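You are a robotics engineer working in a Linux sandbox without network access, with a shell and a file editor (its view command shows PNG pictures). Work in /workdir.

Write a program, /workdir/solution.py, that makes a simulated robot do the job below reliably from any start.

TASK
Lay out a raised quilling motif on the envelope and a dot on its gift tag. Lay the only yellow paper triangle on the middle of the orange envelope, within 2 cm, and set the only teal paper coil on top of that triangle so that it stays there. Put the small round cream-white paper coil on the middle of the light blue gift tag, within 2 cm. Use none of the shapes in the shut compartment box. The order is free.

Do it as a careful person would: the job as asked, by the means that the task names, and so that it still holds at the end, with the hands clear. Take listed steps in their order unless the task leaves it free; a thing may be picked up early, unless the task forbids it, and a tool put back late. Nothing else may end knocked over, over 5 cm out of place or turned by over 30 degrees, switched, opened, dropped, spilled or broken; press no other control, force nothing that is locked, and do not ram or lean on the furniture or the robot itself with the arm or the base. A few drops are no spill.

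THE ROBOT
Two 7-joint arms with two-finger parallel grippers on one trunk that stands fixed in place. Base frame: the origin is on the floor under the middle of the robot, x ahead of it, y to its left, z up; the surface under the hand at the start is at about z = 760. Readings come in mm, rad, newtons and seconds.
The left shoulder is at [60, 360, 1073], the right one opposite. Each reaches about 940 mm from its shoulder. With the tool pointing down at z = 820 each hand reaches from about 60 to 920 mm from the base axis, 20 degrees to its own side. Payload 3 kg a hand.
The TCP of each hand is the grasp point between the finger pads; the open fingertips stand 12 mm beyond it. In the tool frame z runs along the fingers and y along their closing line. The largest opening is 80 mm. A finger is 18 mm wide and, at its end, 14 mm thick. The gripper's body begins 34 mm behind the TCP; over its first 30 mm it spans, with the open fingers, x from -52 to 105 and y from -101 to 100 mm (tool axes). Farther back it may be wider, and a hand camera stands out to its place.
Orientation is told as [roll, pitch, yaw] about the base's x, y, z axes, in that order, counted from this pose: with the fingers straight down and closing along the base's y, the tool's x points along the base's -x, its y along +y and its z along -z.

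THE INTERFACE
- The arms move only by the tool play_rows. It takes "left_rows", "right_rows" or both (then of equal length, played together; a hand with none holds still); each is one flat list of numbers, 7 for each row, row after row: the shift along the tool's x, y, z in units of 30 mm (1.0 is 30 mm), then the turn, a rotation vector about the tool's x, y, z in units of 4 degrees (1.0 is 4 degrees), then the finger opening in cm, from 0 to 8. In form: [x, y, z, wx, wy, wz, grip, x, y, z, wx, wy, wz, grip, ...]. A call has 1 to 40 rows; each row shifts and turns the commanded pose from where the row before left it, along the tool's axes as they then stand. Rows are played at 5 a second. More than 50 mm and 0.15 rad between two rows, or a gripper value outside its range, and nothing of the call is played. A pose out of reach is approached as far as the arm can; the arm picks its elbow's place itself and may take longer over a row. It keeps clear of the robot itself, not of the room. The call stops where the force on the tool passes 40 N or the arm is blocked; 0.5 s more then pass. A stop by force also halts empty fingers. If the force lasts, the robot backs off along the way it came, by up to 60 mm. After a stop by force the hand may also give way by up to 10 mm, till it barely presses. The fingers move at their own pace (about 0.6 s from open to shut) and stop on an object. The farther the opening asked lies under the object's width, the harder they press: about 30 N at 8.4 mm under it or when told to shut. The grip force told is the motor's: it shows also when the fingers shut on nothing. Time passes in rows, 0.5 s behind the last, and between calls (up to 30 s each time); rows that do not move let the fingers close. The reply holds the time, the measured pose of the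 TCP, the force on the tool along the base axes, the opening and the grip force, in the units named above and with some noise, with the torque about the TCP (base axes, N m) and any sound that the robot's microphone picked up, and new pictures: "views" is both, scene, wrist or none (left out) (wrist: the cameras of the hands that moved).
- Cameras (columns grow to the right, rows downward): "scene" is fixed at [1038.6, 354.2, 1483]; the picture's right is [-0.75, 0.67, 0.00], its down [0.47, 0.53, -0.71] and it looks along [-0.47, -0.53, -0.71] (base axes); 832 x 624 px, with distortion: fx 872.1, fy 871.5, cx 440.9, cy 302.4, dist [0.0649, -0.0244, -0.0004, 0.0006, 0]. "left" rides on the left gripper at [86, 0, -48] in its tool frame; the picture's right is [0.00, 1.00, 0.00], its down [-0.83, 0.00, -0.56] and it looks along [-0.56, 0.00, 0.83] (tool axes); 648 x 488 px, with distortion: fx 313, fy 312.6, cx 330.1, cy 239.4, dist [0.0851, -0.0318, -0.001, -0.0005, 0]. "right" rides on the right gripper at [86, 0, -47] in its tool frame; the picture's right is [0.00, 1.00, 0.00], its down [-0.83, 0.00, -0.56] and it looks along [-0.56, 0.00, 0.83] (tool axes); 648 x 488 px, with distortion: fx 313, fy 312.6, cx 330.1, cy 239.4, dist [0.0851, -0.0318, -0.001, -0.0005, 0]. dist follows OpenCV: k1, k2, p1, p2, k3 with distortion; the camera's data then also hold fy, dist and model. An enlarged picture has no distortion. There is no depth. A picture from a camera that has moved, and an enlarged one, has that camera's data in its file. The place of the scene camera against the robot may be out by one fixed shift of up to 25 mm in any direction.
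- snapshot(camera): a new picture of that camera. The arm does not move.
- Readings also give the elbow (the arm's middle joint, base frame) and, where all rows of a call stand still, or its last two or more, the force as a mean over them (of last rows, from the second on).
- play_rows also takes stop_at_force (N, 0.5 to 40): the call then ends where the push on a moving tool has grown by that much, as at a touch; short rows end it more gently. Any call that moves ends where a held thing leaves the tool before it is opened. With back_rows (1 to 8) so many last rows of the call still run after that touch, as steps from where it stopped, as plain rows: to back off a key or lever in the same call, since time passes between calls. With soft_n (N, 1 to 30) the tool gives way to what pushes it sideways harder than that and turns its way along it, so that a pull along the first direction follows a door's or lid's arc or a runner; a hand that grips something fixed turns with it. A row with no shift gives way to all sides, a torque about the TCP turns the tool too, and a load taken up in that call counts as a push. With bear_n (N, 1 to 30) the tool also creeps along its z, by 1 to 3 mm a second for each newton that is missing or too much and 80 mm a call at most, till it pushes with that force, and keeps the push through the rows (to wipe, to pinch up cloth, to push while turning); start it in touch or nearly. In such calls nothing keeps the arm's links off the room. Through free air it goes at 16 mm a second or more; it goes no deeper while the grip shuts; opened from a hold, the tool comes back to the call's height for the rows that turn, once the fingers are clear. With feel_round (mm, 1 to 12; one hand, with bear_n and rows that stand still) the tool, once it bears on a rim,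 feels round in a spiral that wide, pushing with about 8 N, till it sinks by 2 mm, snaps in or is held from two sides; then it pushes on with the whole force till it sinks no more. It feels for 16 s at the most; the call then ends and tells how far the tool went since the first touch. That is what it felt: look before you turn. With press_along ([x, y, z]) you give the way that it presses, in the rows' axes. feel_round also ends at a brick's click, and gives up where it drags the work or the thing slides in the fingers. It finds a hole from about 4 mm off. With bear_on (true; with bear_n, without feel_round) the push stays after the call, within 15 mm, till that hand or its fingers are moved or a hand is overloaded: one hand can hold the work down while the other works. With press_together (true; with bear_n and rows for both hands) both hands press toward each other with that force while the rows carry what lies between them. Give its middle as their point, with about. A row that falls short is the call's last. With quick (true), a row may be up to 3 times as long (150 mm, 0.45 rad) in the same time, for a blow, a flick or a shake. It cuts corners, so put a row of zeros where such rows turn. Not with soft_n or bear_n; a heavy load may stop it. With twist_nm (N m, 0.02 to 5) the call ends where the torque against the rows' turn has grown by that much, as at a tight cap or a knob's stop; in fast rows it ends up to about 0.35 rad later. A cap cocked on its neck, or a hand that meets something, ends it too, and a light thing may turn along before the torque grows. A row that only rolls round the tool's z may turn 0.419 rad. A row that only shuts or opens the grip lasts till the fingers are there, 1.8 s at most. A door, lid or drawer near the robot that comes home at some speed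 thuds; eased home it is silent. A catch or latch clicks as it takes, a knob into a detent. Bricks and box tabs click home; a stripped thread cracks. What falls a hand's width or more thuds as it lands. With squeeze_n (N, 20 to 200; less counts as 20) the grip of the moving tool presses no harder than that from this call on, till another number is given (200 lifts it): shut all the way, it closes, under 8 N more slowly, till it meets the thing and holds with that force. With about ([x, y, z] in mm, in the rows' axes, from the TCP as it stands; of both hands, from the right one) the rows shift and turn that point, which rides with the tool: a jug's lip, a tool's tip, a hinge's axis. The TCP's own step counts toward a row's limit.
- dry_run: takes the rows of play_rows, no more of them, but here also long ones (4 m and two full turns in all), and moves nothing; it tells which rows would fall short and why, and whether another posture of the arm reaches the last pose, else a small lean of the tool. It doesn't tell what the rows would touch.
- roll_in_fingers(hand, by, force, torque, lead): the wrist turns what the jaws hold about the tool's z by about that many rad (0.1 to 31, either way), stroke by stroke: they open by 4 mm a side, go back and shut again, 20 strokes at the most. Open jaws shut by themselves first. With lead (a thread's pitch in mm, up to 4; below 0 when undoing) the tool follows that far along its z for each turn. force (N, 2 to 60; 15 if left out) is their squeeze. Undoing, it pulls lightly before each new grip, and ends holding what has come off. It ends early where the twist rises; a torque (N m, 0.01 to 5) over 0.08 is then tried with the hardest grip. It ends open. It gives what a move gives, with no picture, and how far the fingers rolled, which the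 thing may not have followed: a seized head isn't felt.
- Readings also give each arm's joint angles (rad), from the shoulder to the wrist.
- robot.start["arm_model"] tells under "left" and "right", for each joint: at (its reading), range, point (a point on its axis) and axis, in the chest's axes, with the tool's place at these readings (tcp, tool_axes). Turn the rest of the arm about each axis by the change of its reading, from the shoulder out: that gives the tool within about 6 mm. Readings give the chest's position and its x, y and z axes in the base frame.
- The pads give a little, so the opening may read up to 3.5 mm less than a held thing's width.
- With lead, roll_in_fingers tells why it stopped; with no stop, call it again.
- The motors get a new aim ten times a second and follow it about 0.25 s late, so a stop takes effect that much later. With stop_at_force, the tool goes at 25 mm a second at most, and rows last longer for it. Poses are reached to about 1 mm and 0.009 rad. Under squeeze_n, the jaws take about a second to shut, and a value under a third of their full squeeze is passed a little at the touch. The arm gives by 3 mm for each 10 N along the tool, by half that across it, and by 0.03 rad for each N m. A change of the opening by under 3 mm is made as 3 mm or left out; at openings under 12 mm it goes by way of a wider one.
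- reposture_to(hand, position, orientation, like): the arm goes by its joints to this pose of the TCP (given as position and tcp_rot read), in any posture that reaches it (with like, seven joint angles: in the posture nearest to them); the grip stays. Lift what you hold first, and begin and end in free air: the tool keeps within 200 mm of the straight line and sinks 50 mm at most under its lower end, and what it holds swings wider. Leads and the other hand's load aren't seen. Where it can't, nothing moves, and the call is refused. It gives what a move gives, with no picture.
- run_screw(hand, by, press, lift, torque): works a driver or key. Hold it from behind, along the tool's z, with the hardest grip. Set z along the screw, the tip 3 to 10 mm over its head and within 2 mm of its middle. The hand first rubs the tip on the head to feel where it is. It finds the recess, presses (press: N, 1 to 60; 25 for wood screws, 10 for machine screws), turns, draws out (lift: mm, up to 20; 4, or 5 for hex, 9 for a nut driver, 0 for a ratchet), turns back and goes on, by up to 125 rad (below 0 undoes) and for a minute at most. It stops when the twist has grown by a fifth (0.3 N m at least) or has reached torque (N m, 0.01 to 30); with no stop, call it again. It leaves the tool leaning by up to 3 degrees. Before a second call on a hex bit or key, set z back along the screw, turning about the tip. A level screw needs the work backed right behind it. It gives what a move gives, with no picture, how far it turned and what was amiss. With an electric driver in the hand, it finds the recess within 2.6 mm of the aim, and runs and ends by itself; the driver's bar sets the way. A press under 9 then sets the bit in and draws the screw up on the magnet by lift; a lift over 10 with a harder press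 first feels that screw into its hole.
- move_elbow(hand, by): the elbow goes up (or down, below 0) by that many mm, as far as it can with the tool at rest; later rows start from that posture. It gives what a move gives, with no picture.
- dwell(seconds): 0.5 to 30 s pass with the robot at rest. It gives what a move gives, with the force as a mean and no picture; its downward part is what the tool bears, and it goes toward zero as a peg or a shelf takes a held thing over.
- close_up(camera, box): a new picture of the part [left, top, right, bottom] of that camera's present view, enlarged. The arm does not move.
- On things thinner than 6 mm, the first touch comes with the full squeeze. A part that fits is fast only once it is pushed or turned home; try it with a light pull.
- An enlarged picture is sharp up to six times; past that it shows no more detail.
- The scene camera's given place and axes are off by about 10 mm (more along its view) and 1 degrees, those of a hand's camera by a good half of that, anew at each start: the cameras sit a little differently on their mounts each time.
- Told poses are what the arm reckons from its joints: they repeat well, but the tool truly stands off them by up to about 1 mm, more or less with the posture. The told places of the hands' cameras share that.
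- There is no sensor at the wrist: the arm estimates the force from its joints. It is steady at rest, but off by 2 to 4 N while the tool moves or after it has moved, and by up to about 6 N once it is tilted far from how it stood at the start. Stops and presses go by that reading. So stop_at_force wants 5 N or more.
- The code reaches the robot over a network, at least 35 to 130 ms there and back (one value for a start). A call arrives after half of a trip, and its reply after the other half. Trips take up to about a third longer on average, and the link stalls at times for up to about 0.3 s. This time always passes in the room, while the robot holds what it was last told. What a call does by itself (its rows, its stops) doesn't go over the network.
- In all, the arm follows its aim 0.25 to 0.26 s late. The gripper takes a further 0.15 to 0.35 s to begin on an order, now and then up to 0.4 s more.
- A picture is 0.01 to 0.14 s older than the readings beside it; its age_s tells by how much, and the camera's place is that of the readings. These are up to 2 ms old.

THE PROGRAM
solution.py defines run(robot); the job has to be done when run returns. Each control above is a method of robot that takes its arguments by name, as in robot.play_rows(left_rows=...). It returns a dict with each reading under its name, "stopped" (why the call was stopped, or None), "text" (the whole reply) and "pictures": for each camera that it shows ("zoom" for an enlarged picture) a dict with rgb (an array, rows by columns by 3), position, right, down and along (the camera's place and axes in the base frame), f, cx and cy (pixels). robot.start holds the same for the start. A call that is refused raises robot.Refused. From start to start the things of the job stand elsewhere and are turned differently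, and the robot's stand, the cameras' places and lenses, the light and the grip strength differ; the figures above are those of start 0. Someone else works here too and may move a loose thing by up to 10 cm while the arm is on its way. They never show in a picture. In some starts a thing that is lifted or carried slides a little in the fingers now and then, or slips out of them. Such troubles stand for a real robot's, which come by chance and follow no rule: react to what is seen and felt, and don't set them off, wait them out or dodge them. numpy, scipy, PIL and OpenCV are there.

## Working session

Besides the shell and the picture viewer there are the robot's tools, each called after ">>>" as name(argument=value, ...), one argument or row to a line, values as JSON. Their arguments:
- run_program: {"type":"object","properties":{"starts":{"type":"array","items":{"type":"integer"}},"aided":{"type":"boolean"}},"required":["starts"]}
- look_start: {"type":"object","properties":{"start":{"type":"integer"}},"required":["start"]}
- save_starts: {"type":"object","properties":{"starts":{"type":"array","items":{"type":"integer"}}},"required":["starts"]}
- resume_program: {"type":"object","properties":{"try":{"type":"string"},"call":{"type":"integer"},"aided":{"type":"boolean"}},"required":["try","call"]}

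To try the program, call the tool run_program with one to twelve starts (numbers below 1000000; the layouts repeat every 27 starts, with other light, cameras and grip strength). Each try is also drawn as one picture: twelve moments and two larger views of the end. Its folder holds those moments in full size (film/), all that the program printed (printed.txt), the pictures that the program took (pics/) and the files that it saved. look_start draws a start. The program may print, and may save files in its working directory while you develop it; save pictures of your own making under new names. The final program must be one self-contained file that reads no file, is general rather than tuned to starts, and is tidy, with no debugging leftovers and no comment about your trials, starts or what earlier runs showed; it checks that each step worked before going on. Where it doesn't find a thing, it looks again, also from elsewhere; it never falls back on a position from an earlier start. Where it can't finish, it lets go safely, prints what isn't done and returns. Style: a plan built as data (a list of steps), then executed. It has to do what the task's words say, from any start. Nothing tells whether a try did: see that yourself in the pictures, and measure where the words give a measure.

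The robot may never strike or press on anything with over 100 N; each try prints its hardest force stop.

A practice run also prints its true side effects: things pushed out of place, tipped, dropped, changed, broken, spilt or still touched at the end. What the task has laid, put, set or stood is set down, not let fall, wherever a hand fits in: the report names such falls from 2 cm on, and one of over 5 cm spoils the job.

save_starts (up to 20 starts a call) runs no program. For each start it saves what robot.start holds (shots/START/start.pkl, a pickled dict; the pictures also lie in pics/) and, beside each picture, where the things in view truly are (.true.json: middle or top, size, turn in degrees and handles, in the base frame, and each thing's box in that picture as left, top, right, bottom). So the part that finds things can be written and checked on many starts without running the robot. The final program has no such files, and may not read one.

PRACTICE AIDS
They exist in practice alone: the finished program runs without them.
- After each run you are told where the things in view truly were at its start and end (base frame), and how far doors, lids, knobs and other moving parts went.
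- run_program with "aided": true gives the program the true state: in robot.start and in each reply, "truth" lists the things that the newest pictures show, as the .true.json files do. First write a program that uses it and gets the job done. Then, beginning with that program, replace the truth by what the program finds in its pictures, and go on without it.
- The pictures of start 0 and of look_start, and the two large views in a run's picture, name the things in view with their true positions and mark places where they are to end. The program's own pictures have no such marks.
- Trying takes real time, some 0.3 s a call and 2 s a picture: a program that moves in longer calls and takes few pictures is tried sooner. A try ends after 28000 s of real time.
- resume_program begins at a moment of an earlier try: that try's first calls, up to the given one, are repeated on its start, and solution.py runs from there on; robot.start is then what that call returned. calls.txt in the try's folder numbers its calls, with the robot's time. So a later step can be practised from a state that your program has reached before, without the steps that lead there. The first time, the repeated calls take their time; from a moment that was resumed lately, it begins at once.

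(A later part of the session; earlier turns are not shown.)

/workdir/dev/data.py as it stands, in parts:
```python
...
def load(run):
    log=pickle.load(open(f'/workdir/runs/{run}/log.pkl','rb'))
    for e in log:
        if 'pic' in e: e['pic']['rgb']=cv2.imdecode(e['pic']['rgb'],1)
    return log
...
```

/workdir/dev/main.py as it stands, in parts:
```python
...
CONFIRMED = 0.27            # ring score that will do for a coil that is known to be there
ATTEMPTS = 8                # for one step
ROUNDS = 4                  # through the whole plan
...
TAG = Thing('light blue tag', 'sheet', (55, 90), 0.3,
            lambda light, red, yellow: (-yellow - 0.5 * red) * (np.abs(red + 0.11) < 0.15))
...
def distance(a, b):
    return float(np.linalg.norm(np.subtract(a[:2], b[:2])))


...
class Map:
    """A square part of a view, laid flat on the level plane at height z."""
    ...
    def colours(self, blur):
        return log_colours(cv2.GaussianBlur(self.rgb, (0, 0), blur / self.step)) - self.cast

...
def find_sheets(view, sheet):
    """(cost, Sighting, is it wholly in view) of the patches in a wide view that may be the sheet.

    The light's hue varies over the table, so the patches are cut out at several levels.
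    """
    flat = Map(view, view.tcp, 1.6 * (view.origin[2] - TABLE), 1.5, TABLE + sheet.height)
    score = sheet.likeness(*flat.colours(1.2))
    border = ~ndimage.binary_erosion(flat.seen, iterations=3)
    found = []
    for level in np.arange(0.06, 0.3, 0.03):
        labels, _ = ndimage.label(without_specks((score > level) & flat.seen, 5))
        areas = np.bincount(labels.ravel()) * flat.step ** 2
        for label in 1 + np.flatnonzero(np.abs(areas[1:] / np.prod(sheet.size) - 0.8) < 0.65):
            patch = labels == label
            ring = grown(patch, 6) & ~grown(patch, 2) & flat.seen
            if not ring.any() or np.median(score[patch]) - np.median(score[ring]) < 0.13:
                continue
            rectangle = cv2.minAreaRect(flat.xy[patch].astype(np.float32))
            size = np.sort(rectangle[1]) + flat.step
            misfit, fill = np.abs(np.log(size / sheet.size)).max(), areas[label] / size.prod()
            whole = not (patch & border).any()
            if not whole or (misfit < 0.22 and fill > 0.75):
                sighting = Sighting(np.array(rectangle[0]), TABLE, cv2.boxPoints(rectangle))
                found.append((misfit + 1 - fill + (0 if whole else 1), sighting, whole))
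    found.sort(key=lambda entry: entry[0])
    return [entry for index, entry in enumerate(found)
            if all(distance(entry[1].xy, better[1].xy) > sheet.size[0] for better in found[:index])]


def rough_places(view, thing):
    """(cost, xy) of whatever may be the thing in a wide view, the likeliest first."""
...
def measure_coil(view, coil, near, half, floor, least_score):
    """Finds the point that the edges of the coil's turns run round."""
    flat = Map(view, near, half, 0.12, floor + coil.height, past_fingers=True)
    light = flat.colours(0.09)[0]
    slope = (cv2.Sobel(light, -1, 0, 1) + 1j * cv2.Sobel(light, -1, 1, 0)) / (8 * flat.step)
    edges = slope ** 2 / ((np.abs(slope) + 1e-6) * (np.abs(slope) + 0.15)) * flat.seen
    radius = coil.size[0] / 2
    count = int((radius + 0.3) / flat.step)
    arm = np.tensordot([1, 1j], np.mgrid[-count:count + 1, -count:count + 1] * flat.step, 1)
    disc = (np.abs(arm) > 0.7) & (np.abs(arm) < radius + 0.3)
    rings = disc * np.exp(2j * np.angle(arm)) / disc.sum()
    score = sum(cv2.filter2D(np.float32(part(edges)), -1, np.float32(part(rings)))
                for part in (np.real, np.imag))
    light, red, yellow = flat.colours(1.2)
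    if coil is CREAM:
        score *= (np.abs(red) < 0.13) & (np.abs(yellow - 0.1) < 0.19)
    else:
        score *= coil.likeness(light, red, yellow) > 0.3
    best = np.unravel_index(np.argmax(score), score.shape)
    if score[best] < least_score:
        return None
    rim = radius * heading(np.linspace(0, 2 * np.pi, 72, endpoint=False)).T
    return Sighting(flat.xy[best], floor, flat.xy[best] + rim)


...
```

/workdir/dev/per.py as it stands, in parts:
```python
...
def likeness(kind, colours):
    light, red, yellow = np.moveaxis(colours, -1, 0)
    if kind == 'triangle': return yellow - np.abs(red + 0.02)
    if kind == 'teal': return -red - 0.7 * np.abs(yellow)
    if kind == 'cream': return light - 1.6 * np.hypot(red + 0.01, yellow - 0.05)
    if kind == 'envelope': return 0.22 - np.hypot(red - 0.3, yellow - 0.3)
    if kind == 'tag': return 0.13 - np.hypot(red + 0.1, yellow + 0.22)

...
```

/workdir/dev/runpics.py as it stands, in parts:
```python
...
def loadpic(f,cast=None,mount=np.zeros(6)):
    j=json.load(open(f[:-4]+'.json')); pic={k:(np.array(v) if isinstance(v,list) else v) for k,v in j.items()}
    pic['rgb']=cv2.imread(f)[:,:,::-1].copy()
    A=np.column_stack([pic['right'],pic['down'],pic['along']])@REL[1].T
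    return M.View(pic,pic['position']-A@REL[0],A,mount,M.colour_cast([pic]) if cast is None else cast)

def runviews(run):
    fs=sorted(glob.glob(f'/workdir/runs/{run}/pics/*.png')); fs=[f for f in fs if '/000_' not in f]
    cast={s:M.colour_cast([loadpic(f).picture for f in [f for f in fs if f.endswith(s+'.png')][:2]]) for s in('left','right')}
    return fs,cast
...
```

View /tmp/a.png

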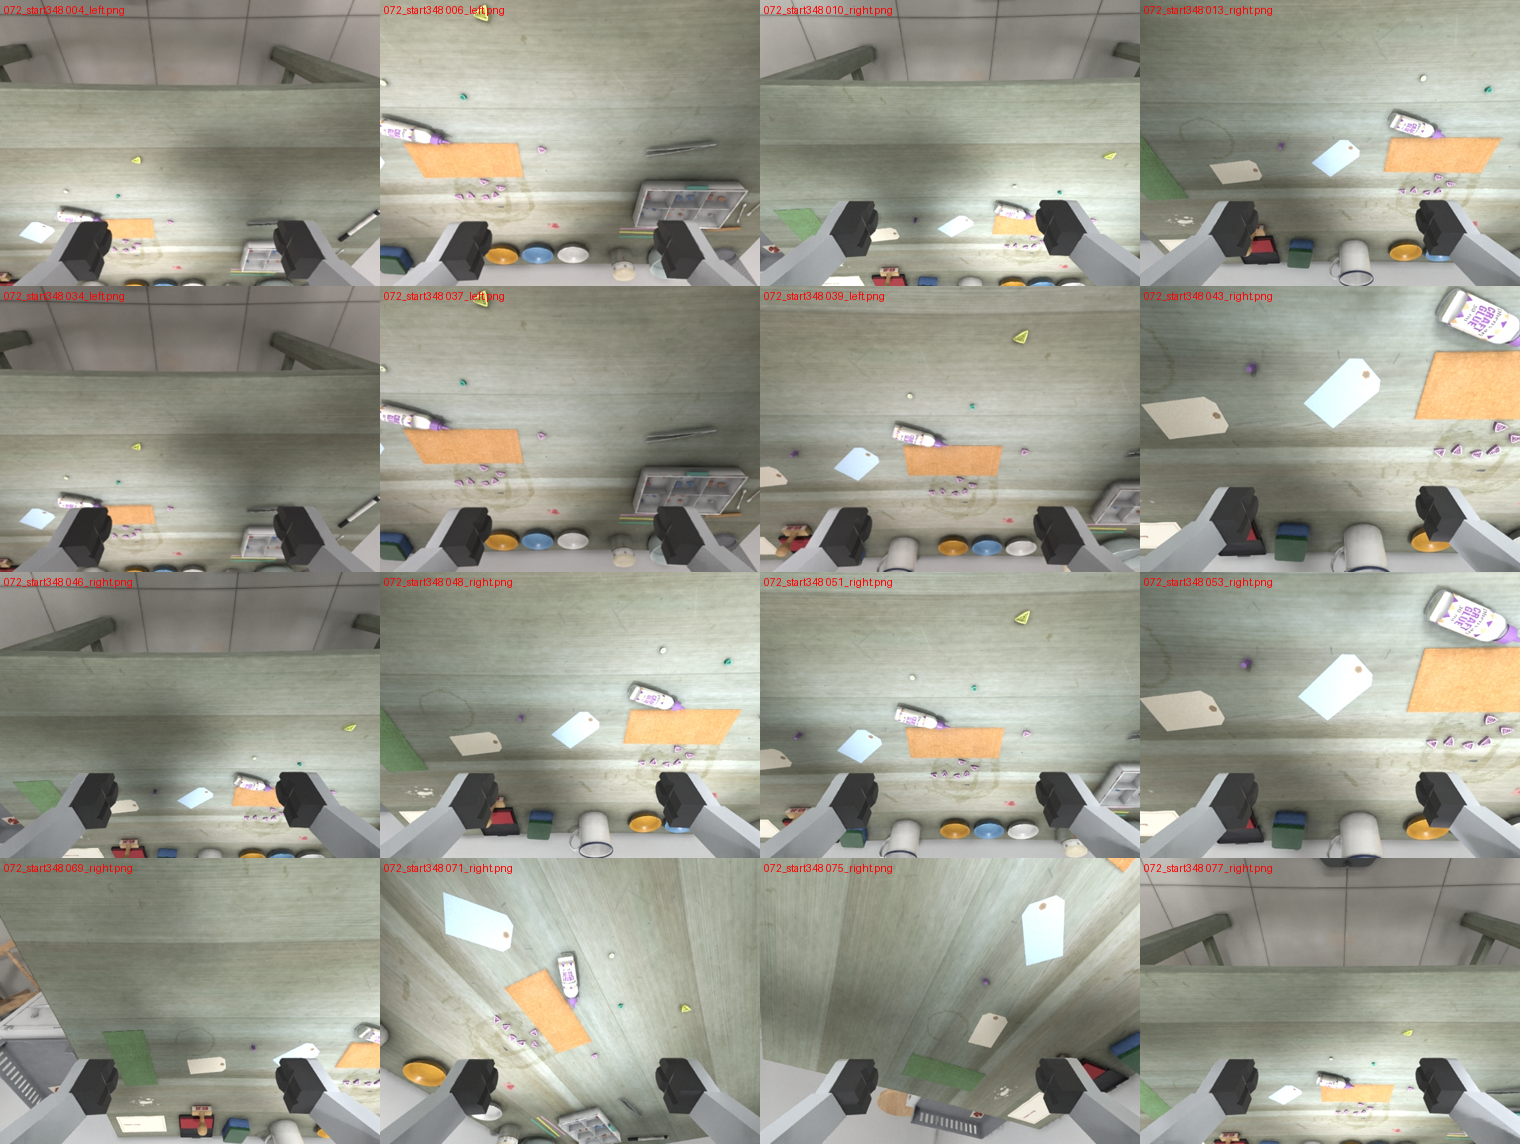

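```bash
cd /workdir/dev && cat > t348.py <<'E'
from runpics import *
fs,cast=runviews('072_start348')
print({k:v.ravel() for k,v in cast.items()})
for f in fs:
    if 'zoom' in f: continue
    side=f.split('_')[-1][:-4]
    v=loadpic(f,cast[side])
    m=M.Map(v,np.array([755.,-196]),70,1.5,760.3)
    d=np.linalg.norm(m.xy-[755,-196],axis=-1)
    a=(d<20)&m.seen; b=(d>55)&(d<68)&m.seen
    if a.sum()<100 or b.sum()<50: continue
    c=m.colours(1.2); s=M.TAG.likeness(*c)
    print(f[-13:], v.tcp.round(), 'rgb',np.median(m.rgb[a],0),'col',np.median(c[:,a],1),'ring',np.median(c[:,b],1),'score %.2f %.2f'%(np.median(s[a]),np.median(s[b])),[(round(e[0],2),e[1].xy.round(),e[2]) for e in M.find_sheets(v,M.TAG)])
E
python3 t348.py | head -40; ls *.py | tr '\n' ' '; ls ../shots | wc -l
```

```text
{'left': array([0. , 0. , 0.1], dtype=float32), 'right': array([ 0.  , -0.03,  0.1 ], dtype=float32)}
013_right.png [ 601. -200. 1001.] rgb [229.28 254.55 254.78] col [ 5.52 -0.07 -0.1 ] ring [ 5.14 -0.01 -0.03] score 0.14 0.03 []
/039_left.png [ 560.   -0. 1000.] rgb [220.22 242.54 254.76] col [ 5.49 -0.1  -0.15] ring [ 5.16 -0.01 -0.04] score 0.20 0.04 [(np.float64(1.25), array([ 768., -207.]), False)]
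043_right.png [ 739. -207.  932.] rgb [240.8  254.88 254.92] col [ 5.53 -0.03 -0.1 ] ring [ 5.18 -0.   -0.03] score 0.11 0.03 []
048_right.png [ 601. -200. 1001.] rgb [243.89 254.85 254.89] col [ 5.54 -0.01 -0.1 ] ring [ 5.2  -0.01 -0.03] score 0.10 0.03 []
051_right.png [ 560.    0. 1001.] rgb [218.54 248.34 254.75] col [ 5.49 -0.1  -0.12] ring [ 5.19 -0.01 -0.03] score 0.17 0.04 [(np.float64(1.2), array([ 758., -198.]), False)]
053_right.png [ 728. -198.  931.] rgb [248.34 254.87 254.85] col [ 5.54  0.   -0.1 ] ring [ 5.22 -0.   -0.03] score 0.10 0.03 []
071_right.png [ 641. -120. 1000.] rgb [242.31 254.86 254.88] col [ 5.54 -0.02 -0.1 ] ring [ 5.2  -0.01 -0.03] score 0.11 0.03 []
075_right.png [ 641. -260. 1000.] rgb [237.75 254.83 254.78] col [ 5.53 -0.04 -0.1 ] ring [ 5.19 -0.01 -0.03] score 0.12 0.03 [(np.float64(2.05), array([1071., -285.]), False)]
/097_left.png [717.   3. 931.] rgb [249.49 254.94 254.92] col [ 5.54 -0.02 -0.1 ] ring [ 5.32 -0.01 -0.04] score 0.11 0.04 []
/100_left.png [ 614.   24. 1000.] rgb [228.29 250.95 254.79] col [ 5.51 -0.1  -0.12] ring [ 5.24 -0.01 -0.04] score 0.16 0.05 []
130_right.png [721.  -0. 932.] rgb [226.67 254.24 254.79] col [ 5.51 -0.09 -0.1 ] ring [ 5.22 -0.01 -0.03] score 0.14 0.04 [(np.float64(0.3), array([ 758., -202.]), True)]
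/140_left.png [ 668.   -9. 1000.] rgb [251.91 254.97 254.95] col [ 5.55 -0.01 -0.1 ] ring [ 5.32 -0.01 -0.04] score 0.11 0.04 []
/183_left.png [ 560.   -0. 1000.] rgb [237.97 254.85 254.93] col [ 5.53 -0.07 -0.1 ] ring [ 5.24 -0.01 -0.04] score 0.14 0.04 [(np.float64(1.74), array([ 766., -234.]), False)]
188_right.png [ 601. -199. 1001.] rgb [235.42 254.88 254.84] col [ 5.53 -0.05 -0.1 ] ring [ 5.17 -0.01 -0.03] score 0.12 0.03 []
191_right.png [ 561.    1. 1001.] rgb [206.   234.47 254.33] col [ 5.45 -0.1  -0.18] ring [ 5.13 -0.01 -0.03] score 0.23 0.04 [(np.float64(1.16), array([ 758., -197.]), False)]
193_right.png [ 728. -197.  931.] rgb [254.8  254.81 254.81] col [ 5.55  0.03 -0.1 ] ring [ 5.28 -0.   -0.03] score 0.08 0.03 []
208_right.png [ 640. -120. 1000.] rgb [238.12 254.86 254.84] col [ 5.53 -0.04 -0.1 ] ring [ 5.18 -0.01 -0.03] score 0.12 0.03 []
211_right.png [ 641. -260. 1001.] rgb [248.52 254.82 254.84] col [ 5.54  0.   -0.1 ] ring [ 5.23 -0.01 -0.03] score 0.10 0.03 [(np.float64(1.88), array([1074., -289.]), False)]
217_right.png [721.  -0. 930.] rgb [231.81 254.6  254.87] col [ 5.52 -0.07 -0.1 ] ring [ 5.25 -0.01 -0.03] score 0.13 0.04 []
/231_left.png [ 560.    0. 1001.] rgb [233.36 254.58 254.88] col [ 5.52 -0.09 -0.1 ] ring [ 5.22 -0.02 -0.04] score 0.15 0.04 [(np.float64(1.49), array([ 762., -226.]), False)]
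238_right.png [ 600. -199. 1000.] rgb [253.77 254.89 254.91] col [ 5.55  0.02 -0.1 ] ring [ 5.25 -0.01 -0.03] score 0.09 0.03 []
240_right.png [ 560.    0. 1000.] rgb [218.74 249.   254.73] col [ 5.49 -0.1  -0.12] ring [ 5.19 -0.01 -0.03] score 0.17 0.04 [(np.float64(1.21), array([ 758., -197.]), False)]
242_right.png [ 720. -214.  930.] rgb [224.55 253.2  254.77] col [ 5.51 -0.09 -0.1 ] ring [ 5.12 -0.   -0.03] score 0.15 0.03 []
257_right.png [ 641. -120. 1000.] rgb [232.69 254.81 254.82] col [ 5.52 -0.06 -0.1 ] ring [ 5.16 -0.01 -0.03] score 0.13 0.03 []
259_right.png [ 641. -259. 1001.] rgb [227.   254.11 254.84] col [ 5.51 -0.09 -0.1 ] ring [ 5.14 -0.01 -0.03] score 0.14 0.03 []
266_right.png [721.  -1. 931.] rgb [232.95 254.7  254.84] col [ 5.52 -0.06 -0.1 ] ring [ 5.26 -0.01 -0.03] score 0.13 0.03 []
/280_left.png [ 560.    0. 1001.] rgb [231.45 254.   254.89] col [ 5.52 -0.1  -0.1 ] ring [ 5.21 -0.01 -0.04] score 0.15 0.04 [(np.float64(1.3), array([ 768., -207.]), False)]
283_right.png [ 729. -197.  930.] rgb [250.   254.91 254.88] col [ 5.55  0.01 -0.1 ] ring [ 5.21 -0.   -0.03] score 0.09 0.03 []
287_right.png [ 601. -200. 1001.] rgb [253.5  254.97 254.94] col [ 5.55  0.02 -0.1 ] ring [ 5.25 -0.01 -0.03] score 0.09 0.03 []
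290_right.png [ 561.   -0. 1001.] rgb [200.11 227.7  252.81] col [ 5.43 -0.1  -0.2 ] ring [ 5.11 -0.01 -0.03] score 0.25 0.04 [(np.float64(1.16), array([ 758., -198.]), False)]
293_right.png [ 727. -198.  930.] rgb [229.86 254.66 254.85] col [ 5.52 -0.07 -0.1 ] ring [ 5.13 -0.   -0.03] score 0.13 0.03 []
308_right.png [ 641. -120.  999.] rgb [232.42 254.84 254.91] col [ 5.52 -0.06 -0.1 ] ring [ 5.16 -0.01 -0.03] score 0.13 0.03 []
310_right.png [ 641. -260. 1001.] rgb [241.25 254.73 254.76] col [ 5.53 -0.03 -0.1 ] ring [ 5.2  -0.01 -0.03] score 0.11 0.03 []
316_right.png [721.  -0. 931.] rgb [210.25 239.34 254.53] col [ 5.47 -0.1  -0.16] ring [ 5.16 -0.01 -0.03] score 0.21 0.03 [(np.float64(0.15), array([ 754., -198.]), True)]
allpics.py bench.py bench2.py bench3.py data.py e1.py e10.py e11.py e12.py e13.py e14.py e15.py e16.py e17.py e18.py e19.py e2.py e3.py e4.py e5.py e6.py e7.py e8.py e9.py good_032.py good_038.py good_045.py good_057.py good_060.py grips.py lib0.py main.py main_midedit.py mont.py paths.py per.py routes.py runpics.py sheet.py sheet2.py shim.py stats.py sum.py summ.py summ2.py t20.py t21.py t22.py t348.py tile.py v1.py v10.py v11.py v12.py v13.py v14.py v2.py v3.py v4.py v5.py v6.py v7.py v8.py v9.py 40
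```

```bash
cd /workdir/dev && cat data.py; ls ../runs/072_start348; ls ../runs | sed 's/_start.*//' | uniq -c | tr '\n' ' '; nproc; ls ../shots/0 ../shots/0/pics; python3 -c "
import json
j=json.load(open('../shots/0/pics/000_scene.true.json'))
print(type(j)); 
for t in (j if isinstance(j,list) else j.get('things',j)): print(t)" | cut -c1-220 | grep -v -E 'quilled' | head -60
```

```text
import pickle,cv2,numpy as np,glob
def load(run):
    log=pickle.load(open(f'/workdir/runs/{run}/log.pkl','rb'))
    for e in log:
        if 'pic' in e: e['pic']['rgb']=cv2.imdecode(e['pic']['rgb'],1)
    return log
RUNS=[f'006_start{i}' for i in (1,2,4,5,7,8)]
def tile(ims,n,w,out,labels=None):
    o=[]
    for i,im in enumerate(ims):
        if im.ndim==2: im=cv2.cvtColor(im,cv2.COLOR_GRAY2RGB)
        im=cv2.resize(im,(w,int(w*ims[0].shape[0]/ims[0].shape[1])),interpolation=cv2.INTER_AREA)[:,:,::-1].copy()
        if labels: cv2.putText(im,labels[i],(3,13),0,0.42,(0,0,255),1)
        o.append(im)
    while len(o)%n: o.append(o[0]*0)
    cv2.imwrite(out,np.vstack([np.hstack(o[i:i+n]) for i in range(0,len(o),n)]))
calls.txt
film
film.png
pics
printed.txt
solution.py
      1 003       1 004       1 005       6 006       1 007       8 008       3 009       1 010       6 011       1 012      10 013      10 014       6 015       1 016       1 017       1 018       1 019       1 020       1 021       1 022       1 023       1 024       1 025       1 026       1 027       1 028       6 029       8 030       6 031      10 032       1 033       1 034       1 035      12 036       8 037       7 038       2 039       1 040       1 041       1 042       3 043       3 044      12 045       4 046       2 047       2 048       4 049       3 050       1 051       2 052       4 053       1 054       1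 055       1 056       1 057       3 058       2 059       6 060      12 061       1 062       1 063       1 064       1 065       1 066       1 067       2 068       1 069       1 070      12 071      12 072 2
../shots/0:
pics
start.pkl

../shots/0/pics:
000_left.json
000_left.png
000_left.true.json
000_right.json
000_right.png
000_right.true.json
000_scene.json
000_scene.png
000_scene.true.json
<class 'dict'>
{'name': 'gift envelope', 'centre': [750.0, 0.0, 760.0], 'size': [195.0, 86.0, 1.0], 'yaw': -91.0, 'tilt': 0, 'foot_top_z': [760.0, 761.0], 'box': [356, 431, 489, 549]}
{'name': 'gift tag', 'centre': [803.0, -181.0, 760.0], 'size': [90.0, 55.0, 0.0], 'yaw': 131.0, 'tilt': 0, 'foot_top_z': [760.0, 760.0], 'box': [228, 383, 321, 432]}
{'name': 'tweezer leg', 'centre': [714.0, 394.0, 765.0], 'moves': 'turns', 'axis': [0.0, -0.02, 1.0], 'pivot': [707.0, 438.0, 766.0], 'now': -0.0, 'shut_open': [0.0, 6.0]}
{'name': 'craft tweezers', 'centre': [720.0, 394.0, 765.0], 'size': [115.0, 8.0, 10.0], 'yaw': -78.0, 'tilt': 1, 'foot_top_z': [758.0, 771.0]}
{'name': 'craft glue bottle', 'centre': [678.0, -65.0, 772.0], 'size': [25.0, 25.0, 86.0], 'yaw': -20.0, 'tilt': 90, 'foot_top_z': [758.0, 786.0], 'box': [409, 364, 454, 428]}
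{'name': 'craft glue tip cap', 'centre': [720.0, -300.0, 767.0], 'size': [8.0, 8.0, 14.0], 'yaw': -90.0, 'tilt': 0, 'foot_top_z': [760.0, 773.0], 'box': [273, 300, 281, 312]}
{'name': 'orange envelope end', 'centre': [751.0, 74.0, 760.0], 'moves': 'turns', 'axis': [1.0, -0.01, 0.0], 'pivot': [751.0, 50.0, 761.0], 'now': 0.1, 'shut_open': [0.0, 70.0], 'box': [421, 496, 524, 586]}
{'name': 'craft glue nozzle', 'centre': [693.0, -22.0, 772.0], 'size': [17.0, 17.0, 26.0], 'yaw': -20.0, 'tilt': 90, 'foot_top_z': [763.0, 782.0], 'box': [438, 419, 458, 445]}
```

```bash
cd /workdir/dev && cat > tagdata.py <<'E'
from runpics import *
import os,re
def layout(s):
    env=None;tags=[]
    for cam in('scene','left','right'):
        j=json.load(open(f'/workdir/shots/{s%27}/pics/000_{cam}.true.json'))
        for t in j['things']:
            if t['name']=='gift envelope' and abs(t['yaw']+91)<2: env=np.array(t['centre'][:2])
            if t['name']=='gift tag': tags.append(np.array(t['centre'][:2]))
    beige=env+[40,-400]
    return env,[t for t in tags if np.linalg.norm(t-beige)>5][0],beige
def allruns(lo=29):
    return [d for d in sorted(os.listdir('/workdir/runs')) if int(d[:3])>=lo]
if __name__=='__main__':
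    print(layout(325),layout(348))
    rows=[]
    for run in allruns():
        s=int(run.split('start')[1]) if 'start' in run else None
        if s is None: continue
        try: fs,cast=runviews(run)
        except Exception as e: continue
        env,tag,beige=layout(s)
        for f in fs:
            if 'zoom' in f: continue
            side=f.split('_')[-1][:-4]
            v=loadpic(f,cast[side])
            if v.tcp[2]<900: continue
            for name,xy in(('tag',tag),('beige',beige),('env',env)):
                m=M.Map(v,xy,70,2,760.3)
                d=np.linalg.norm(m.xy-xy,axis=-1)
                a=(d<18)&m.seen; b=(d>55)&(d<68)&m.seen
                if a.sum()<0.95*(d<18).sum() or b.sum()<50: continue
                c=m.colours(1.2)
                rows.append((run,os.path.basename(f),name,*np.median(m.rgb[a],0),*np.median(c[:,a],1),*np.median(c[:,b],1),*np.percentile(c[0][b],[90])))
    pickle.dump(rows,open('/tmp/tagrows.pkl','wb')); print(len(rows))
E
time python3 tagdata.py 2>&1 | tail -5
```

```text
  return _methods._mean(a, axis=axis, dtype=dtype,
numpy/_core/_methods.py:144: RuntimeWarning: invalid value encountered in scalar divide
  ret = ret.dtype.type(ret / rcount)
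(array([700.,   0.]), array([ 684., -214.]), array([ 740., -400.])) (array([750.,   0.]), array([ 755., -196.]), array([ 790., -400.]))
4660
real	2m43.367s
user	2m22.897s
sys	0m4.899s
```

```bash
cd /workdir/dev && cat > tagplot.py <<'E'
import pickle,numpy as np
rows=pickle.load(open('/tmp/tagrows.pkl','rb'))
import cv2
im=np.full((900,1500,3),255,np.uint8)
col={'tag':(255,0,0),'beige':(0,0,255),'env':(0,160,0)}
for r in rows:
    R,G,B,l,red,y,rl,rr,ry,r90=r[3:]
    if r[2]=='env' or not np.isfinite(l+red+y): continue
    s=-y-0.5*red
    cv2.circle(im,(int((l-4.4)*1200),int(450-s*900)),2,col[r[2]],-1)
    cv2.circle(im,(int((rl-4.4)*1200),int(450-(-ry-0.5*rr)*900)),1,(120,120,120),-1)
for l in np.arange(4.4,5.6,0.1): cv2.putText(im,'%.1f'%l,(int((l-4.4)*1200),890),0,0.5,(0,0,0)); cv2.line(im,(int((l-4.4)*1200),0),(int((l-4.4)*1200),900),(220,220,220))
for s in np.arange(-.4,.5,0.1): cv2.putText(im,'%.1f'%s,(0,int(450-s*900)),0,0.5,(0,0,0)); cv2.line(im,(0,int(450-s*900)),(1500,int(450-s*900)),(220,220,220))
cv2.imwrite('/tmp/a.png',im)
b=sorted([r for r in rows if r[2]=='beige' and np.isfinite(r[6])],key=lambda r:-r[6])
for r in b[:12]: print(r[:3],np.round(r[3:],2))
print()
t=sorted([r for r in rows if r[2]=='tag' and np.isfinite(r[6]) and r[6]>5.3],key=lambda r:-r[8]-0.5*r[7])
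seen=set()
for r in t:
    if r[0] in seen: continue
    seen.add(r[0]); print(r[:3],np.round(r[3:],2))
    if len(seen)>15: break
E
python3 tagplot.py
```

```text
('056_start309', '231_right.png', 'beige') [ 2.2231e+02  2.2264e+02  2.0251e+02  5.3900e+00  5.0000e-02 -4.0000e-02
  4.8500e+00 -0.0000e+00 -0.0000e+00  5.0100e+00]
('055_start309', '402_right.png', 'beige') [ 2.2073e+02  2.2066e+02  1.9927e+02  5.3800e+00  5.0000e-02 -4.0000e-02
  4.8400e+00 -1.0000e-02 -1.0000e-02  5.0300e+00]
('057_start309', '274_right.png', 'beige') [ 2.1493e+02  2.1519e+02  1.9528e+02  5.3500e+00  5.0000e-02 -4.0000e-02
  4.8100e+00 -0.0000e+00 -0.0000e+00  4.9800e+00]
('057_start309', '340_right.png', 'beige') [ 2.1307e+02  2.1331e+02  1.9319e+02  5.3400e+00  5.0000e-02 -4.0000e-02
  4.8100e+00 -1.0000e-02 -1.0000e-02  4.9800e+00]
('057_start309', '233_right.png', 'beige') [ 2.1147e+02  2.1184e+02  1.9245e+02  5.3400e+00  5.0000e-02 -4.0000e-02
  4.8000e+00 -0.0000e+00 -0.0000e+00  4.9600e+00]
('055_start309', '233_right.png', 'beige') [ 2.1138e+02  2.1178e+02  1.9250e+02  5.3400e+00  5.0000e-02 -4.0000e-02
  4.8000e+00 -0.0000e+00 -0.0000e+00  4.9600e+00]
('055_start309', '541_right.png', 'beige') [ 2.1022e+02  2.1022e+02  1.8978e+02  5.3300e+00  5.0000e-02 -4.0000e-02
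  4.7900e+00 -1.0000e-02 -0.0000e+00  4.9800e+00]
('057_start309', '247_right.png', 'beige') [ 2.0756e+02  2.0791e+02  1.8909e+02  5.3200e+00  5.0000e-02 -5.0000e-02
  4.7800e+00 -0.0000e+00 -0.0000e+00  4.9400e+00]
('055_start309', '250_right.png', 'beige') [ 2.0597e+02  2.0606e+02  1.8615e+02  5.3100e+00  5.0000e-02 -4.0000e-02
  4.7500e+00 -0.0000e+00 -0.0000e+00  4.9500e+00]
('055_start309', '682_right.png', 'beige') [ 2.0435e+02  2.0419e+02  1.8407e+02  5.3000e+00  5.0000e-02 -4.0000e-02
  4.7600e+00 -1.0000e-02 -0.0000e+00  4.9600e+00]
('072_start348', '193_right.png', 'beige') [ 2.0209e+02  1.9602e+02  1.7800e+02  5.2700e+00  6.0000e-02 -0.0000e+00
  4.7900e+00  0.0000e+00  1.0000e-02  4.9100e+00]
('072_start348', '211_right.png', 'beige') [ 2.0065e+02  1.9447e+02  1.7914e+02  5.2700e+00  6.0000e-02 -2.0000e-02
  4.7600e+00 -0.0000e+00  1.0000e-02  4.9200e+00]

('072_start348', '193_right.png', 'tag') [ 2.5490e+02  2.5485e+02  2.5488e+02  5.5500e+00  3.0000e-02 -1.0000e-01
  5.2800e+00 -0.0000e+00 -3.0000e-02  5.4700e+00]
('061_start313', '081_left.png', 'tag') [ 2.1821e+02  2.5180e+02  2.5407e+02  5.4900e+00 -8.0000e-02 -7.0000e-02
  5.1400e+00  2.0000e-02  1.0000e-02  5.3000e+00]
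('045_start306', '118_left.png', 'tag') [ 2.3379e+02  2.5438e+02  2.5465e+02  5.5200e+00 -6.0000e-02 -9.0000e-02
  5.2500e+00 -1.0000e-02 -4.0000e-02  5.3200e+00]
('030_start153', '031_right.png', 'tag') [ 2.3294e+02  2.5463e+02  2.5483e+02  5.5200e+00 -6.0000e-02 -1.0000e-01
  5.2000e+00  1.0000e-02 -0.0000e+00  5.3100e+00]
('029_start149', '166_right.png', 'tag') [ 2.2310e+02  2.5313e+02  2.5447e+02  5.5000e+00 -8.0000e-02 -1.0000e-01
  5.1000e+00  0.0000e+00 -1.0000e-02  5.2900e+00]
('045_start312', '085_left.png', 'tag') [ 2.3213e+02  2.5434e+02  2.5461e+02  5.5200e+00 -4.0000e-02 -1.3000e-01
  5.2000e+00  4.0000e-02  2.0000e-02  5.2700e+00]
('052_start0', '162_left.png', 'tag') [ 2.2421e+02  2.5069e+02  2.5427e+02  5.5000e+00 -9.0000e-02 -1.2000e-01
  5.2100e+00 -0.0000e+00 -4.0000e-02  5.3000e+00]
('030_start159', '139_right.png', 'tag') [ 1.8350e+02  2.1512e+02  2.3400e+02  5.3600e+00 -6.0000e-02 -1.4000e-01
  5.0100e+00  3.0000e-02  3.0000e-02  5.1100e+00]
('053_start0', '553_left.png', 'tag') [ 2.2290e+02  2.4916e+02  2.5445e+02  5.5000e+00 -1.0000e-01 -1.3000e-01
  5.2200e+00 -0.0000e+00 -4.0000e-02  5.3000e+00]
('062_start313', '083_left.png', 'tag') [ 2.0165e+02  2.3427e+02  2.5315e+02  5.4400e+00 -9.0000e-02 -1.4000e-01
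  5.0600e+00  2.0000e-02  1.0000e-02  5.2200e+00]
('055_start309', '402_right.png', 'tag') [ 2.2083e+02  2.4632e+02  2.5242e+02  5.4900e+00 -5.0000e-02 -1.6000e-01
  5.2100e+00  1.0000e-02 -1.0000e-02  5.3000e+00]
('057_start309', '256_right.png', 'tag') [ 2.1773e+02  2.4188e+02  2.4753e+02  5.4700e+00 -5.0000e-02 -1.6000e-01
  5.1700e+00  1.0000e-02 -1.0000e-02  5.2700e+00]
('056_start309', '231_right.png', 'tag') [ 2.1812e+02  2.4269e+02  2.4842e+02  5.4700e+00 -5.0000e-02 -1.6000e-01
  5.1900e+00  1.0000e-02 -1.0000e-02  5.2900e+00]
('072_start339', '159_left.png', 'tag') [ 2.2003e+02  2.5231e+02  2.5434e+02  5.5000e+00 -1.0000e-01 -1.4000e-01
  5.1300e+00  0.0000e+00 -3.0000e-02  5.2600e+00]
('051_start0', '334_right.png', 'tag') [ 2.2800e+02  2.5067e+02  2.5494e+02  5.5100e+00 -8.0000e-02 -1.5000e-01
  5.1500e+00  0.0000e+00 -4.0000e-02  5.3100e+00]
('031_start162', '194_right.png', 'tag') [ 2.2816e+02  2.5131e+02  2.5461e+02  5.5100e+00 -1.0000e-01 -1.4000e-01
  5.1500e+00 -0.0000e+00 -3.0000e-02  5.3100e+00]
```

View /tmp/a.png

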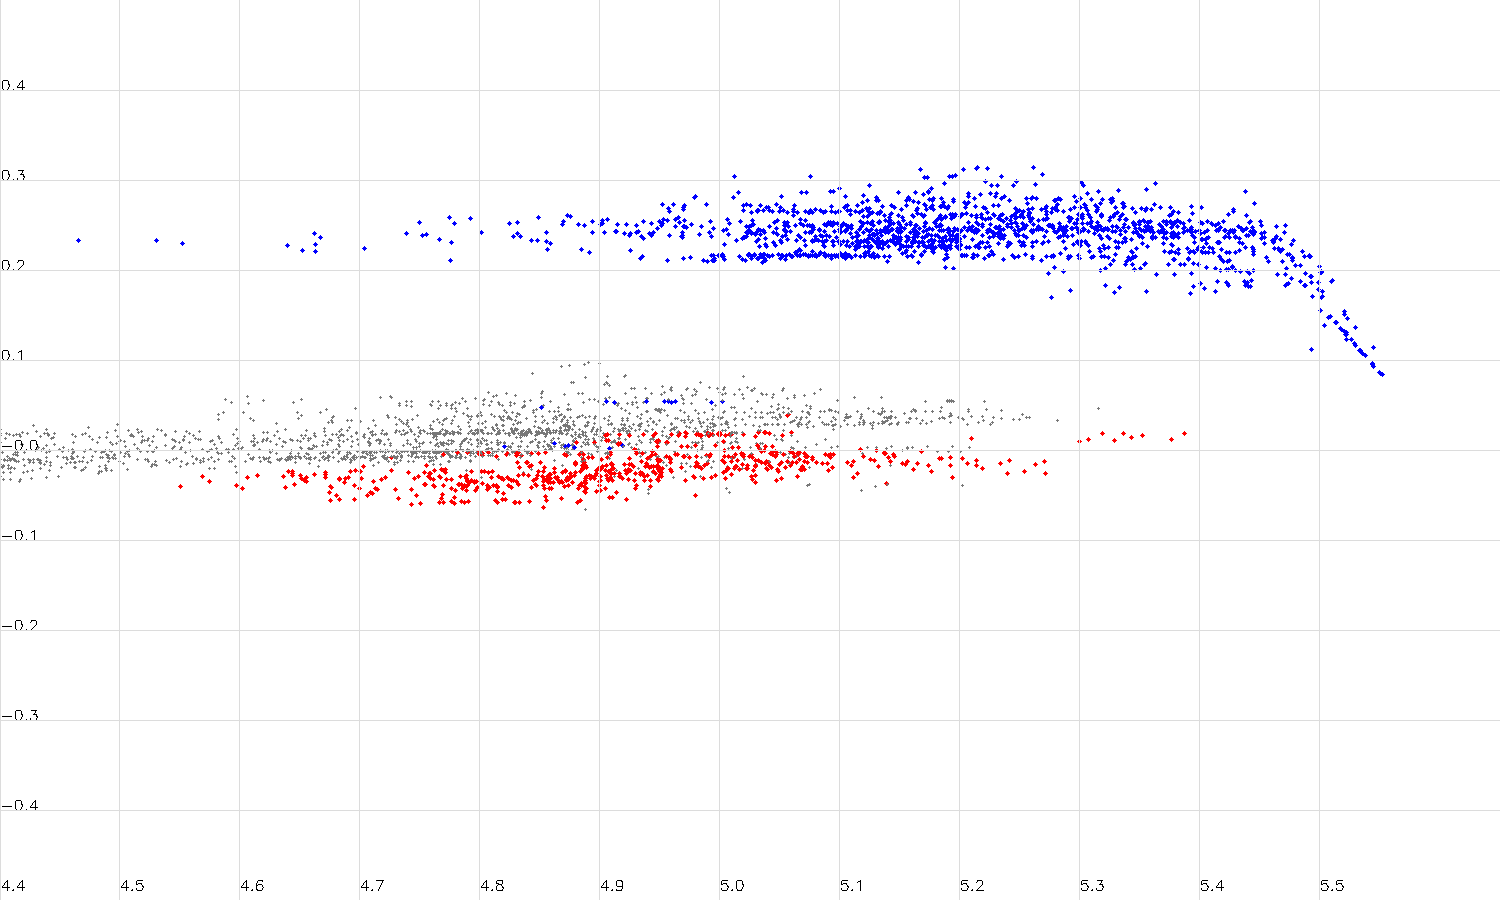

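```bash
cd /workdir/dev && cp main.py good_072.py && python3 - <<'E'
s=open('main.py').read()
s=s.replace("""    score = sheet.likeness(*flat.colours(1.2))
    border =""","""    light, red, yellow = flat.colours(1.2)
    score = sheet.likeness(light, red, yellow)
    if sheet is TAG:    # it is so pale that it shows plain white under a lamp
        score = np.maximum(score, 3 * (light - GLARE))
    border =""")
s=s.replace("""ATTEMPTS = 8 ""","""GLARE = 5.43                # lightness from which a picture's colours wash out
ATTEMPTS = 8 """)
open('main.py','w').write(s)
E
cat > tagtest.py <<'E'
from tagdata import *
import good_072 as O, collections
from multiprocessing import Pool
rows=pickle.load(open('/tmp/tagrows.pkl','rb'))
br=collections.defaultdict(float)
for r in rows:
    if r[2]=='tag' and np.isfinite(r[6]): br[r[0]]=max(br[r[0]],r[6])
best={}
for run,l in br.items():
    s=int(run.split('start')[1])
    if int(run[:3]) in (32,36,37,38,45,61,71,72,29,30,31): best[s]=(l,run)
runs=[r for l,r in sorted(best.values(),reverse=True)][:40]
def job(run):
    out=[]
    fs,cast=runviews(run); env,tag,beige=layout(int(run.split('start')[1]))
    for f in [f for f in fs if f.endswith('right.png')][:5]:
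        v=loadpic(f,cast['right'])
        if v.tcp[2]<900: continue
        rgb=v.picture['rgb']
        for g in (1,1.15,1.3):
            v.picture['rgb']=np.clip(rgb*float(g),0,255).astype(np.uint8)
            for name,mod in(('old',O),('new',M)):
                out.append((run,f[-13:],g,name,[(round(float(c),2),*(x.xy-tag).round(),w,bool(np.linalg.norm(x.xy-beige)<40),x.xy[0]) for c,x,w in mod.find_sheets(v,mod.TAG)]))
    return out
if __name__=='__main__':
    with Pool(2) as p: res=sum(p.map(job,runs),[])
    pickle.dump(res,open('/tmp/tagres.pkl','wb'))
    for g in (1,1.15,1.3):
        for name in('old','new'):
            R=[r for r in res if r[2]==g and r[3]==name]
            good=[e for r in R for e in r[4] if e[3] and np.hypot(e[1],e[2])<20]
            bad=[(r[0],r[1],e) for r in R for e in r[4] if e[3] and np.hypot(e[1],e[2])>=20]
            print(g,name,len(R),'whole right',len(good),'whole wrong',len(bad),'beige',sum(b[2][4] for b in bad),'partial wrong',sum(1 for r in R for e in r[4] if not e[3] and np.hypot(e[1],e[2])>60))
            if name=='new':
                for b in bad[:14]: print('    ',b[0],b[1],np.array(b[2],float))
E
time python3 tagtest.py 2>&1 | tail -60
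```

```text
1 old 172 whole right 110 whole wrong 0 beige 0 partial wrong 0
1 new 172 whole right 113 whole wrong 0 beige 0 partial wrong 0
1.15 old 172 whole right 93 whole wrong 0 beige 0 partial wrong 0
1.15 new 172 whole right 112 whole wrong 0 beige 0 partial wrong 24
1.3 old 172 whole right 57 whole wrong 0 beige 0 partial wrong 3
1.3 new 172 whole right 108 whole wrong 1 beige 1 partial wrong 116
     072_start348 043_right.png [   0.37   33.   -197.      1.      1.    788.37]
real	1m42.552s
user	2m52.229s
sys	0m25.842s
```

```bash
cd /workdir/dev && python3 - <<'E'
s=open('main.py').read()
s=s.replace("""    light, red, yellow = flat.colours(1.2)
    score = sheet.likeness(light, red, yellow)
    if sheet is TAG:    # it is so pale that it shows plain white under a lamp
        score = np.maximum(score, 3 * (light - GLARE))
    border =""","""    score = sheet.likeness(*flat.colours(1.2))
    if sheet is TAG:    # under a lamp its hue washes out, while its blue fills the camera's range
        score = np.maximum(score, (flat.rgb[..., 2] - GLARE) / 50)
    border =""")
s=s.replace("""GLARE = 5.43                # lightness from which a picture's colours wash out
""","""GLARE = 238                 # pixel value from which a picture's colours wash out
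""")
open('main.py','w').write(s)
E
sed -i 's/(1,1.15,1.3)/(1,1.15,1.3,1.45)/g; s/((.old.,O),(.new.,M))/(("new",M),)/; s/for name in(.old.,.new.)/for name in("new",)/' tagtest.py; time python3 tagtest.py 2>&1 | tail -40; python3 t348.py | cut -c1-14,110- | head -34
```

```text
1 new 172 whole right 113 whole wrong 0 beige 0 partial wrong 0
1.15 new 172 whole right 113 whole wrong 0 beige 0 partial wrong 6
1.3 new 172 whole right 110 whole wrong 0 beige 0 partial wrong 41
1.45 new 172 whole right 106 whole wrong 0 beige 0 partial wrong 134
{'left': array
013_right.png  score 0.14 0.03 [(np.float64(0.09), array([ 755., -194.]), True)]
/039_left.png  score 0.20 0.04 [(np.float64(1.17), array([ 768., -206.]), False)]
043_right.png  score 0.11 0.03 [(np.float64(0.1), array([ 753., -195.]), True)]
048_right.png  score 0.10 0.03 [(np.float64(0.11), array([ 755., -194.]), True)]
051_right.png  score 0.17 0.04 [(np.float64(1.13), array([ 758., -197.]), False)]
053_right.png  score 0.10 0.03 [(np.float64(0.1), array([ 753., -195.]), True)]
071_right.png  score 0.11 0.03 [(np.float64(0.11), array([ 755., -198.]), True)]
075_right.png  score 0.12 0.03 [(np.float64(0.11), array([ 756., -191.]), True), (np.float64(2.05), array([1071., -285.]), False)]
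/097_left.png ore 0.11 0.04 [(np.float64(1.16), array([ 762., -207.]), False)]
/100_left.png  score 0.16 0.05 [(np.float64(1.63), array([ 747., -175.]), False)]
130_right.png ore 0.14 0.04 [(np.float64(0.12), array([ 754., -198.]), True)]
/140_left.png  score 0.11 0.04 [(np.float64(1.76), array([ 773., -188.]), False)]
/183_left.png  score 0.14 0.04 [(np.float64(1.22), array([ 768., -206.]), False)]
188_right.png  score 0.12 0.03 [(np.float64(0.1), array([ 756., -194.]), True)]
191_right.png  score 0.23 0.04 [(np.float64(1.1), array([ 759., -198.]), False)]
193_right.png  score 0.08 0.03 [(np.float64(0.11), array([ 753., -195.]), True), (np.float64(2.19), array([853.,  77.]), False)]
208_right.png  score 0.12 0.03 [(np.float64(0.1), array([ 755., -198.]), True)]
211_right.png  score 0.10 0.03 [(np.float64(0.08), array([ 756., -191.]), True), (np.float64(1.88), array([1074., -289.]), False)]
217_right.png ore 0.13 0.04 [(np.float64(0.12), array([ 754., -197.]), True)]
/231_left.png  score 0.15 0.04 [(np.float64(1.18), array([ 768., -206.]), False)]
238_right.png  score 0.09 0.03 [(np.float64(0.11), array([ 755., -194.]), True)]
240_right.png  score 0.17 0.04 [(np.float64(1.12), array([ 758., -197.]), False)]
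242_right.png  score 0.15 0.03 [(np.float64(0.1), array([ 753., -194.]), True)]
257_right.png  score 0.13 0.03 [(np.float64(0.12), array([ 755., -198.]), True)]
259_right.png  score 0.14 0.03 [(np.float64(0.09), array([ 756., -191.]), True)]
266_right.png ore 0.13 0.03 [(np.float64(0.11), array([ 755., -197.]), True)]
/280_left.png  score 0.15 0.04 [(np.float64(1.19), array([ 767., -205.]), False)]
283_right.png  score 0.09 0.03 [(np.float64(0.11), array([ 753., -195.]), True)]
287_right.png  score 0.09 0.03 [(np.float64(0.12), array([ 755., -194.]), True)]
290_right.png  score 0.25 0.04 [(np.float64(1.13), array([ 758., -198.]), False)]
293_right.png  score 0.13 0.03 [(np.float64(0.08), array([ 752., -195.]), True)]
308_right.png  score 0.13 0.03 [(np.float64(0.11), array([ 756., -198.]), True)]
310_right.png  score 0.11 0.03 [(np.float64(0.09), array([ 755., -191.]), True)]
real	1m20.569s
user	2m13.097s
sys	0m16.617s
```

```bash
cd /workdir && cp dev/main.py solution.py && cd dev && cat > glaretest.py <<'E'
from tagtest import *
def pieces(s):
    # from the first start's truth of this layout: first triangle / coils not in the fixed set
    out={}
    for cam in('scene','left','right'):
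        j=json.load(open(f'/workdir/shots/{s%27}/pics/000_{cam}.true.json'))
        for t in j['things']:
            if t['name'].startswith('quilled'): out[(t['name'],*t['centre'][:2])]=t
    env,tag,beige=layout(s)
    c=[t for t in out.values() if t['centre'][0]<env[0]-35 and t['centre'][2]<764]
    tri=[t for t in c if 'tri' in t['name']]; co=sorted([t for t in c if 'coil' in t['name']],key=lambda t:t['centre'][1])
    r={M.ENVELOPE:env}
    if len(tri)==1: r[M.TRIANGLE]=np.array(tri[0]['centre'][:2])
    if len(co)==2: r[M.CREAM]=np.array(co[0]['centre'][:2]); r[M.TEAL]=np.array(co[1]['centre'][:2])
    return r
def job(run):
    out=[]
    fs,cast=runviews(run); P=pieces(int(run.split('start')[1]))
    ov=[loadpic(f,cast[s]) for s in('left','right') for f in [f for f in fs if f.endswith(s+'.png')][:2]]
    rgbs=[v.picture['rgb'] for v in ov]
    for g in (1,1.15,1.3):
        for v,rgb in zip(ov,rgbs): v.picture['rgb']=np.clip(rgb*float(g),0,255).astype(np.uint8)
        for th,xy in P.items():
            pl=sorted([p for v in ov for p in M.rough_places(v,th)],key=lambda p:p[0])
            ok=[M.distance(p[1],xy)<25 for p in pl]
            out.append((run,g,th.name,ok[0] if ok else False,any(ok)))
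    return out
if __name__=='__main__':
    with Pool(2) as p: res=sum(p.map(job,runs),[])
    for g in (1,1.15,1.3):
        for n in sorted({r[2] for r in res}):
            R=[r for r in res if r[1]==g and r[2]==n]
            print(g,n,len(R),'first',sum(r[3] for r in R),'any',sum(r[4] for r in R),[r[0] for r in R if not r[4]][:8])
E
time python3 glaretest.py 2>&1 | tail -20
```

```text
1 cream coil 40 first 40 any 40 []
1 orange envelope 40 first 40 any 40 []
1 teal coil 40 first 40 any 40 []
1 yellow triangle 40 first 40 any 40 []
1.15 cream coil 40 first 39 any 39 ['072_start348']
1.15 orange envelope 40 first 40 any 40 []
1.15 teal coil 40 first 40 any 40 []
1.15 yellow triangle 40 first 40 any 40 []
1.3 cream coil 40 first 36 any 36 ['072_start348', '045_start306', '038_start233', '036_start213']
1.3 orange envelope 40 first 37 any 37 ['072_start348', '045_start306', '045_start312']
1.3 teal coil 40 first 40 any 40 []
1.3 yellow triangle 40 first 39 any 39 ['045_start312']
real	6m7.004s
user	10m9.754s
sys	1m22.027s
```

>>> run_program(
  starts=[348],
)

```text
start 348: the program ran to its end; ended at 255 s after 147 calls; force stops 0; side effects: none; picture: runs/073_start348/film.png
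truly, at the start (base frame, mm): quilled triangle middle [516.0, 90.0, 762.0], turned -83.0 degrees; gift envelope middle [750.0, 0.0, 760.0], turned -91.0 degrees; quilled coil middle [620.0, 33.0, 762.0], turned -40.0 degrees; quilled coil middle [600.0, -69.0, 762.0], turned 21.0 degrees; gift tag middle [755.0, -196.0, 760.0], turned -46.0 degrees; craft glue tip cap middle [720.0, -300.0, 767.0], turned -90.0 degrees; tweezer leg middle [714.0, 394.0, 765.0], turned to -0.0 degrees (shut 0.0, open 6.0); quilled triangle middle [721.0, 143.0, 762.0], turned -90.0 degrees; craft glue bottle middle [678.0, -65.0, 772.0], turned -20.0 degrees; craft tweezers middle [720.0, 394.0, 765.0], turned -78.0 degrees; quilled triangle middle [823.0, 367.0, 766.0], turned -90.0 degrees; orange envelope flap middle [749.0, -84.0, 760.0], turned to -0.0 degrees (shut 0.0, open 178.0); craft glue nozzle middle [693.0, -22.0, 772.0], turned -20.0 degrees; orange envelope end middle [751.0, 74.0, 760.0], turned to 0.1 degrees (shut 0.0, open 70.0); quilled triangle middle [825.0, 394.0, 766.0], turned -90.0 degrees; gift tag middle [790.0, -400.0, 760.0], turned -82.0 degrees
truly, at the end (base frame, mm): quilled triangle middle [752.0, -2.0, 764.0], turned -25.0 degrees; gift envelope middle [750.0, 0.0, 760.0], turned -91.0 degrees; quilled coil middle [749.0, -2.0, 769.0], turned -41.0 degrees; quilled coil middle [755.0, -196.0, 763.0], turned 21.0 degrees; gift tag middle [755.0, -196.0, 760.0], turned -46.0 degrees; tweezer leg middle [714.0, 394.0, 765.0], turned to -0.0 degrees (shut 0.0, open 6.0); craft tweezers middle [720.0, 394.0, 765.0], turned -78.0 degrees; green envelope end middle [696.0, -579.0, 760.0], turned to 0.1 degrees (shut 0.0, open 70.0); craft glue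 tip cap middle [720.0, -300.0, 767.0], turned -90.0 degrees; felt pen middle [726.0, 613.0, 765.0], turned -16.0 degrees; gift envelope middle [770.0, -575.0, 760.0], turned 3.0 degrees; gift tag middle [790.0, -400.0, 760.0], turned -82.0 degrees; pen cap middle [778.0, 598.0, 765.0], turned -16.0 degrees; quilled triangle middle [827.0, 458.0, 766.0], turned -90.0 degrees; quilled triangle middle [825.0, 394.0, 766.0], turned -90.0 degrees; quilled triangle middle [824.0, 521.0, 766.0], turned -90.0 degrees
truly, parts that move: tweezer leg turns from 0 (shut) to 6 (open) degrees: -0 at the start, -0 to -0 on the way, -0 at the end; orange envelope flap turns from 0 (shut) to 178 (open) degrees: -0 at the start, -0 to -0 on the way, -0 at the end; orange envelope end turns from 0 (shut) to 70 (open) degrees: 0.1 at the start, -0.6 to 0.1 on the way, -0.6 at the end; green envelope end turns from 0 (shut) to 70 (open) degrees: 0.1 at the start, 0.1 to 0.1 on the way, 0.1 at the end; orange envelope end turns from 0 (shut) to 70 (open) degrees: -0.6 at the start, -0.6 to -0.6 on the way, -0.6 at the end; orange envelope end turns from 0 (shut) to 70 (open) degrees: 0.1 at the start, 0 to 0.1 on the way, 0.1 at the end; orange envelope end turns from 0 (shut) to 70 (open) degrees: -1.1 at the start, -1.1 to -0.5 on the way, -0.6 at the end
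Done: the motif is on the envelope and the dot is on the tag.
```

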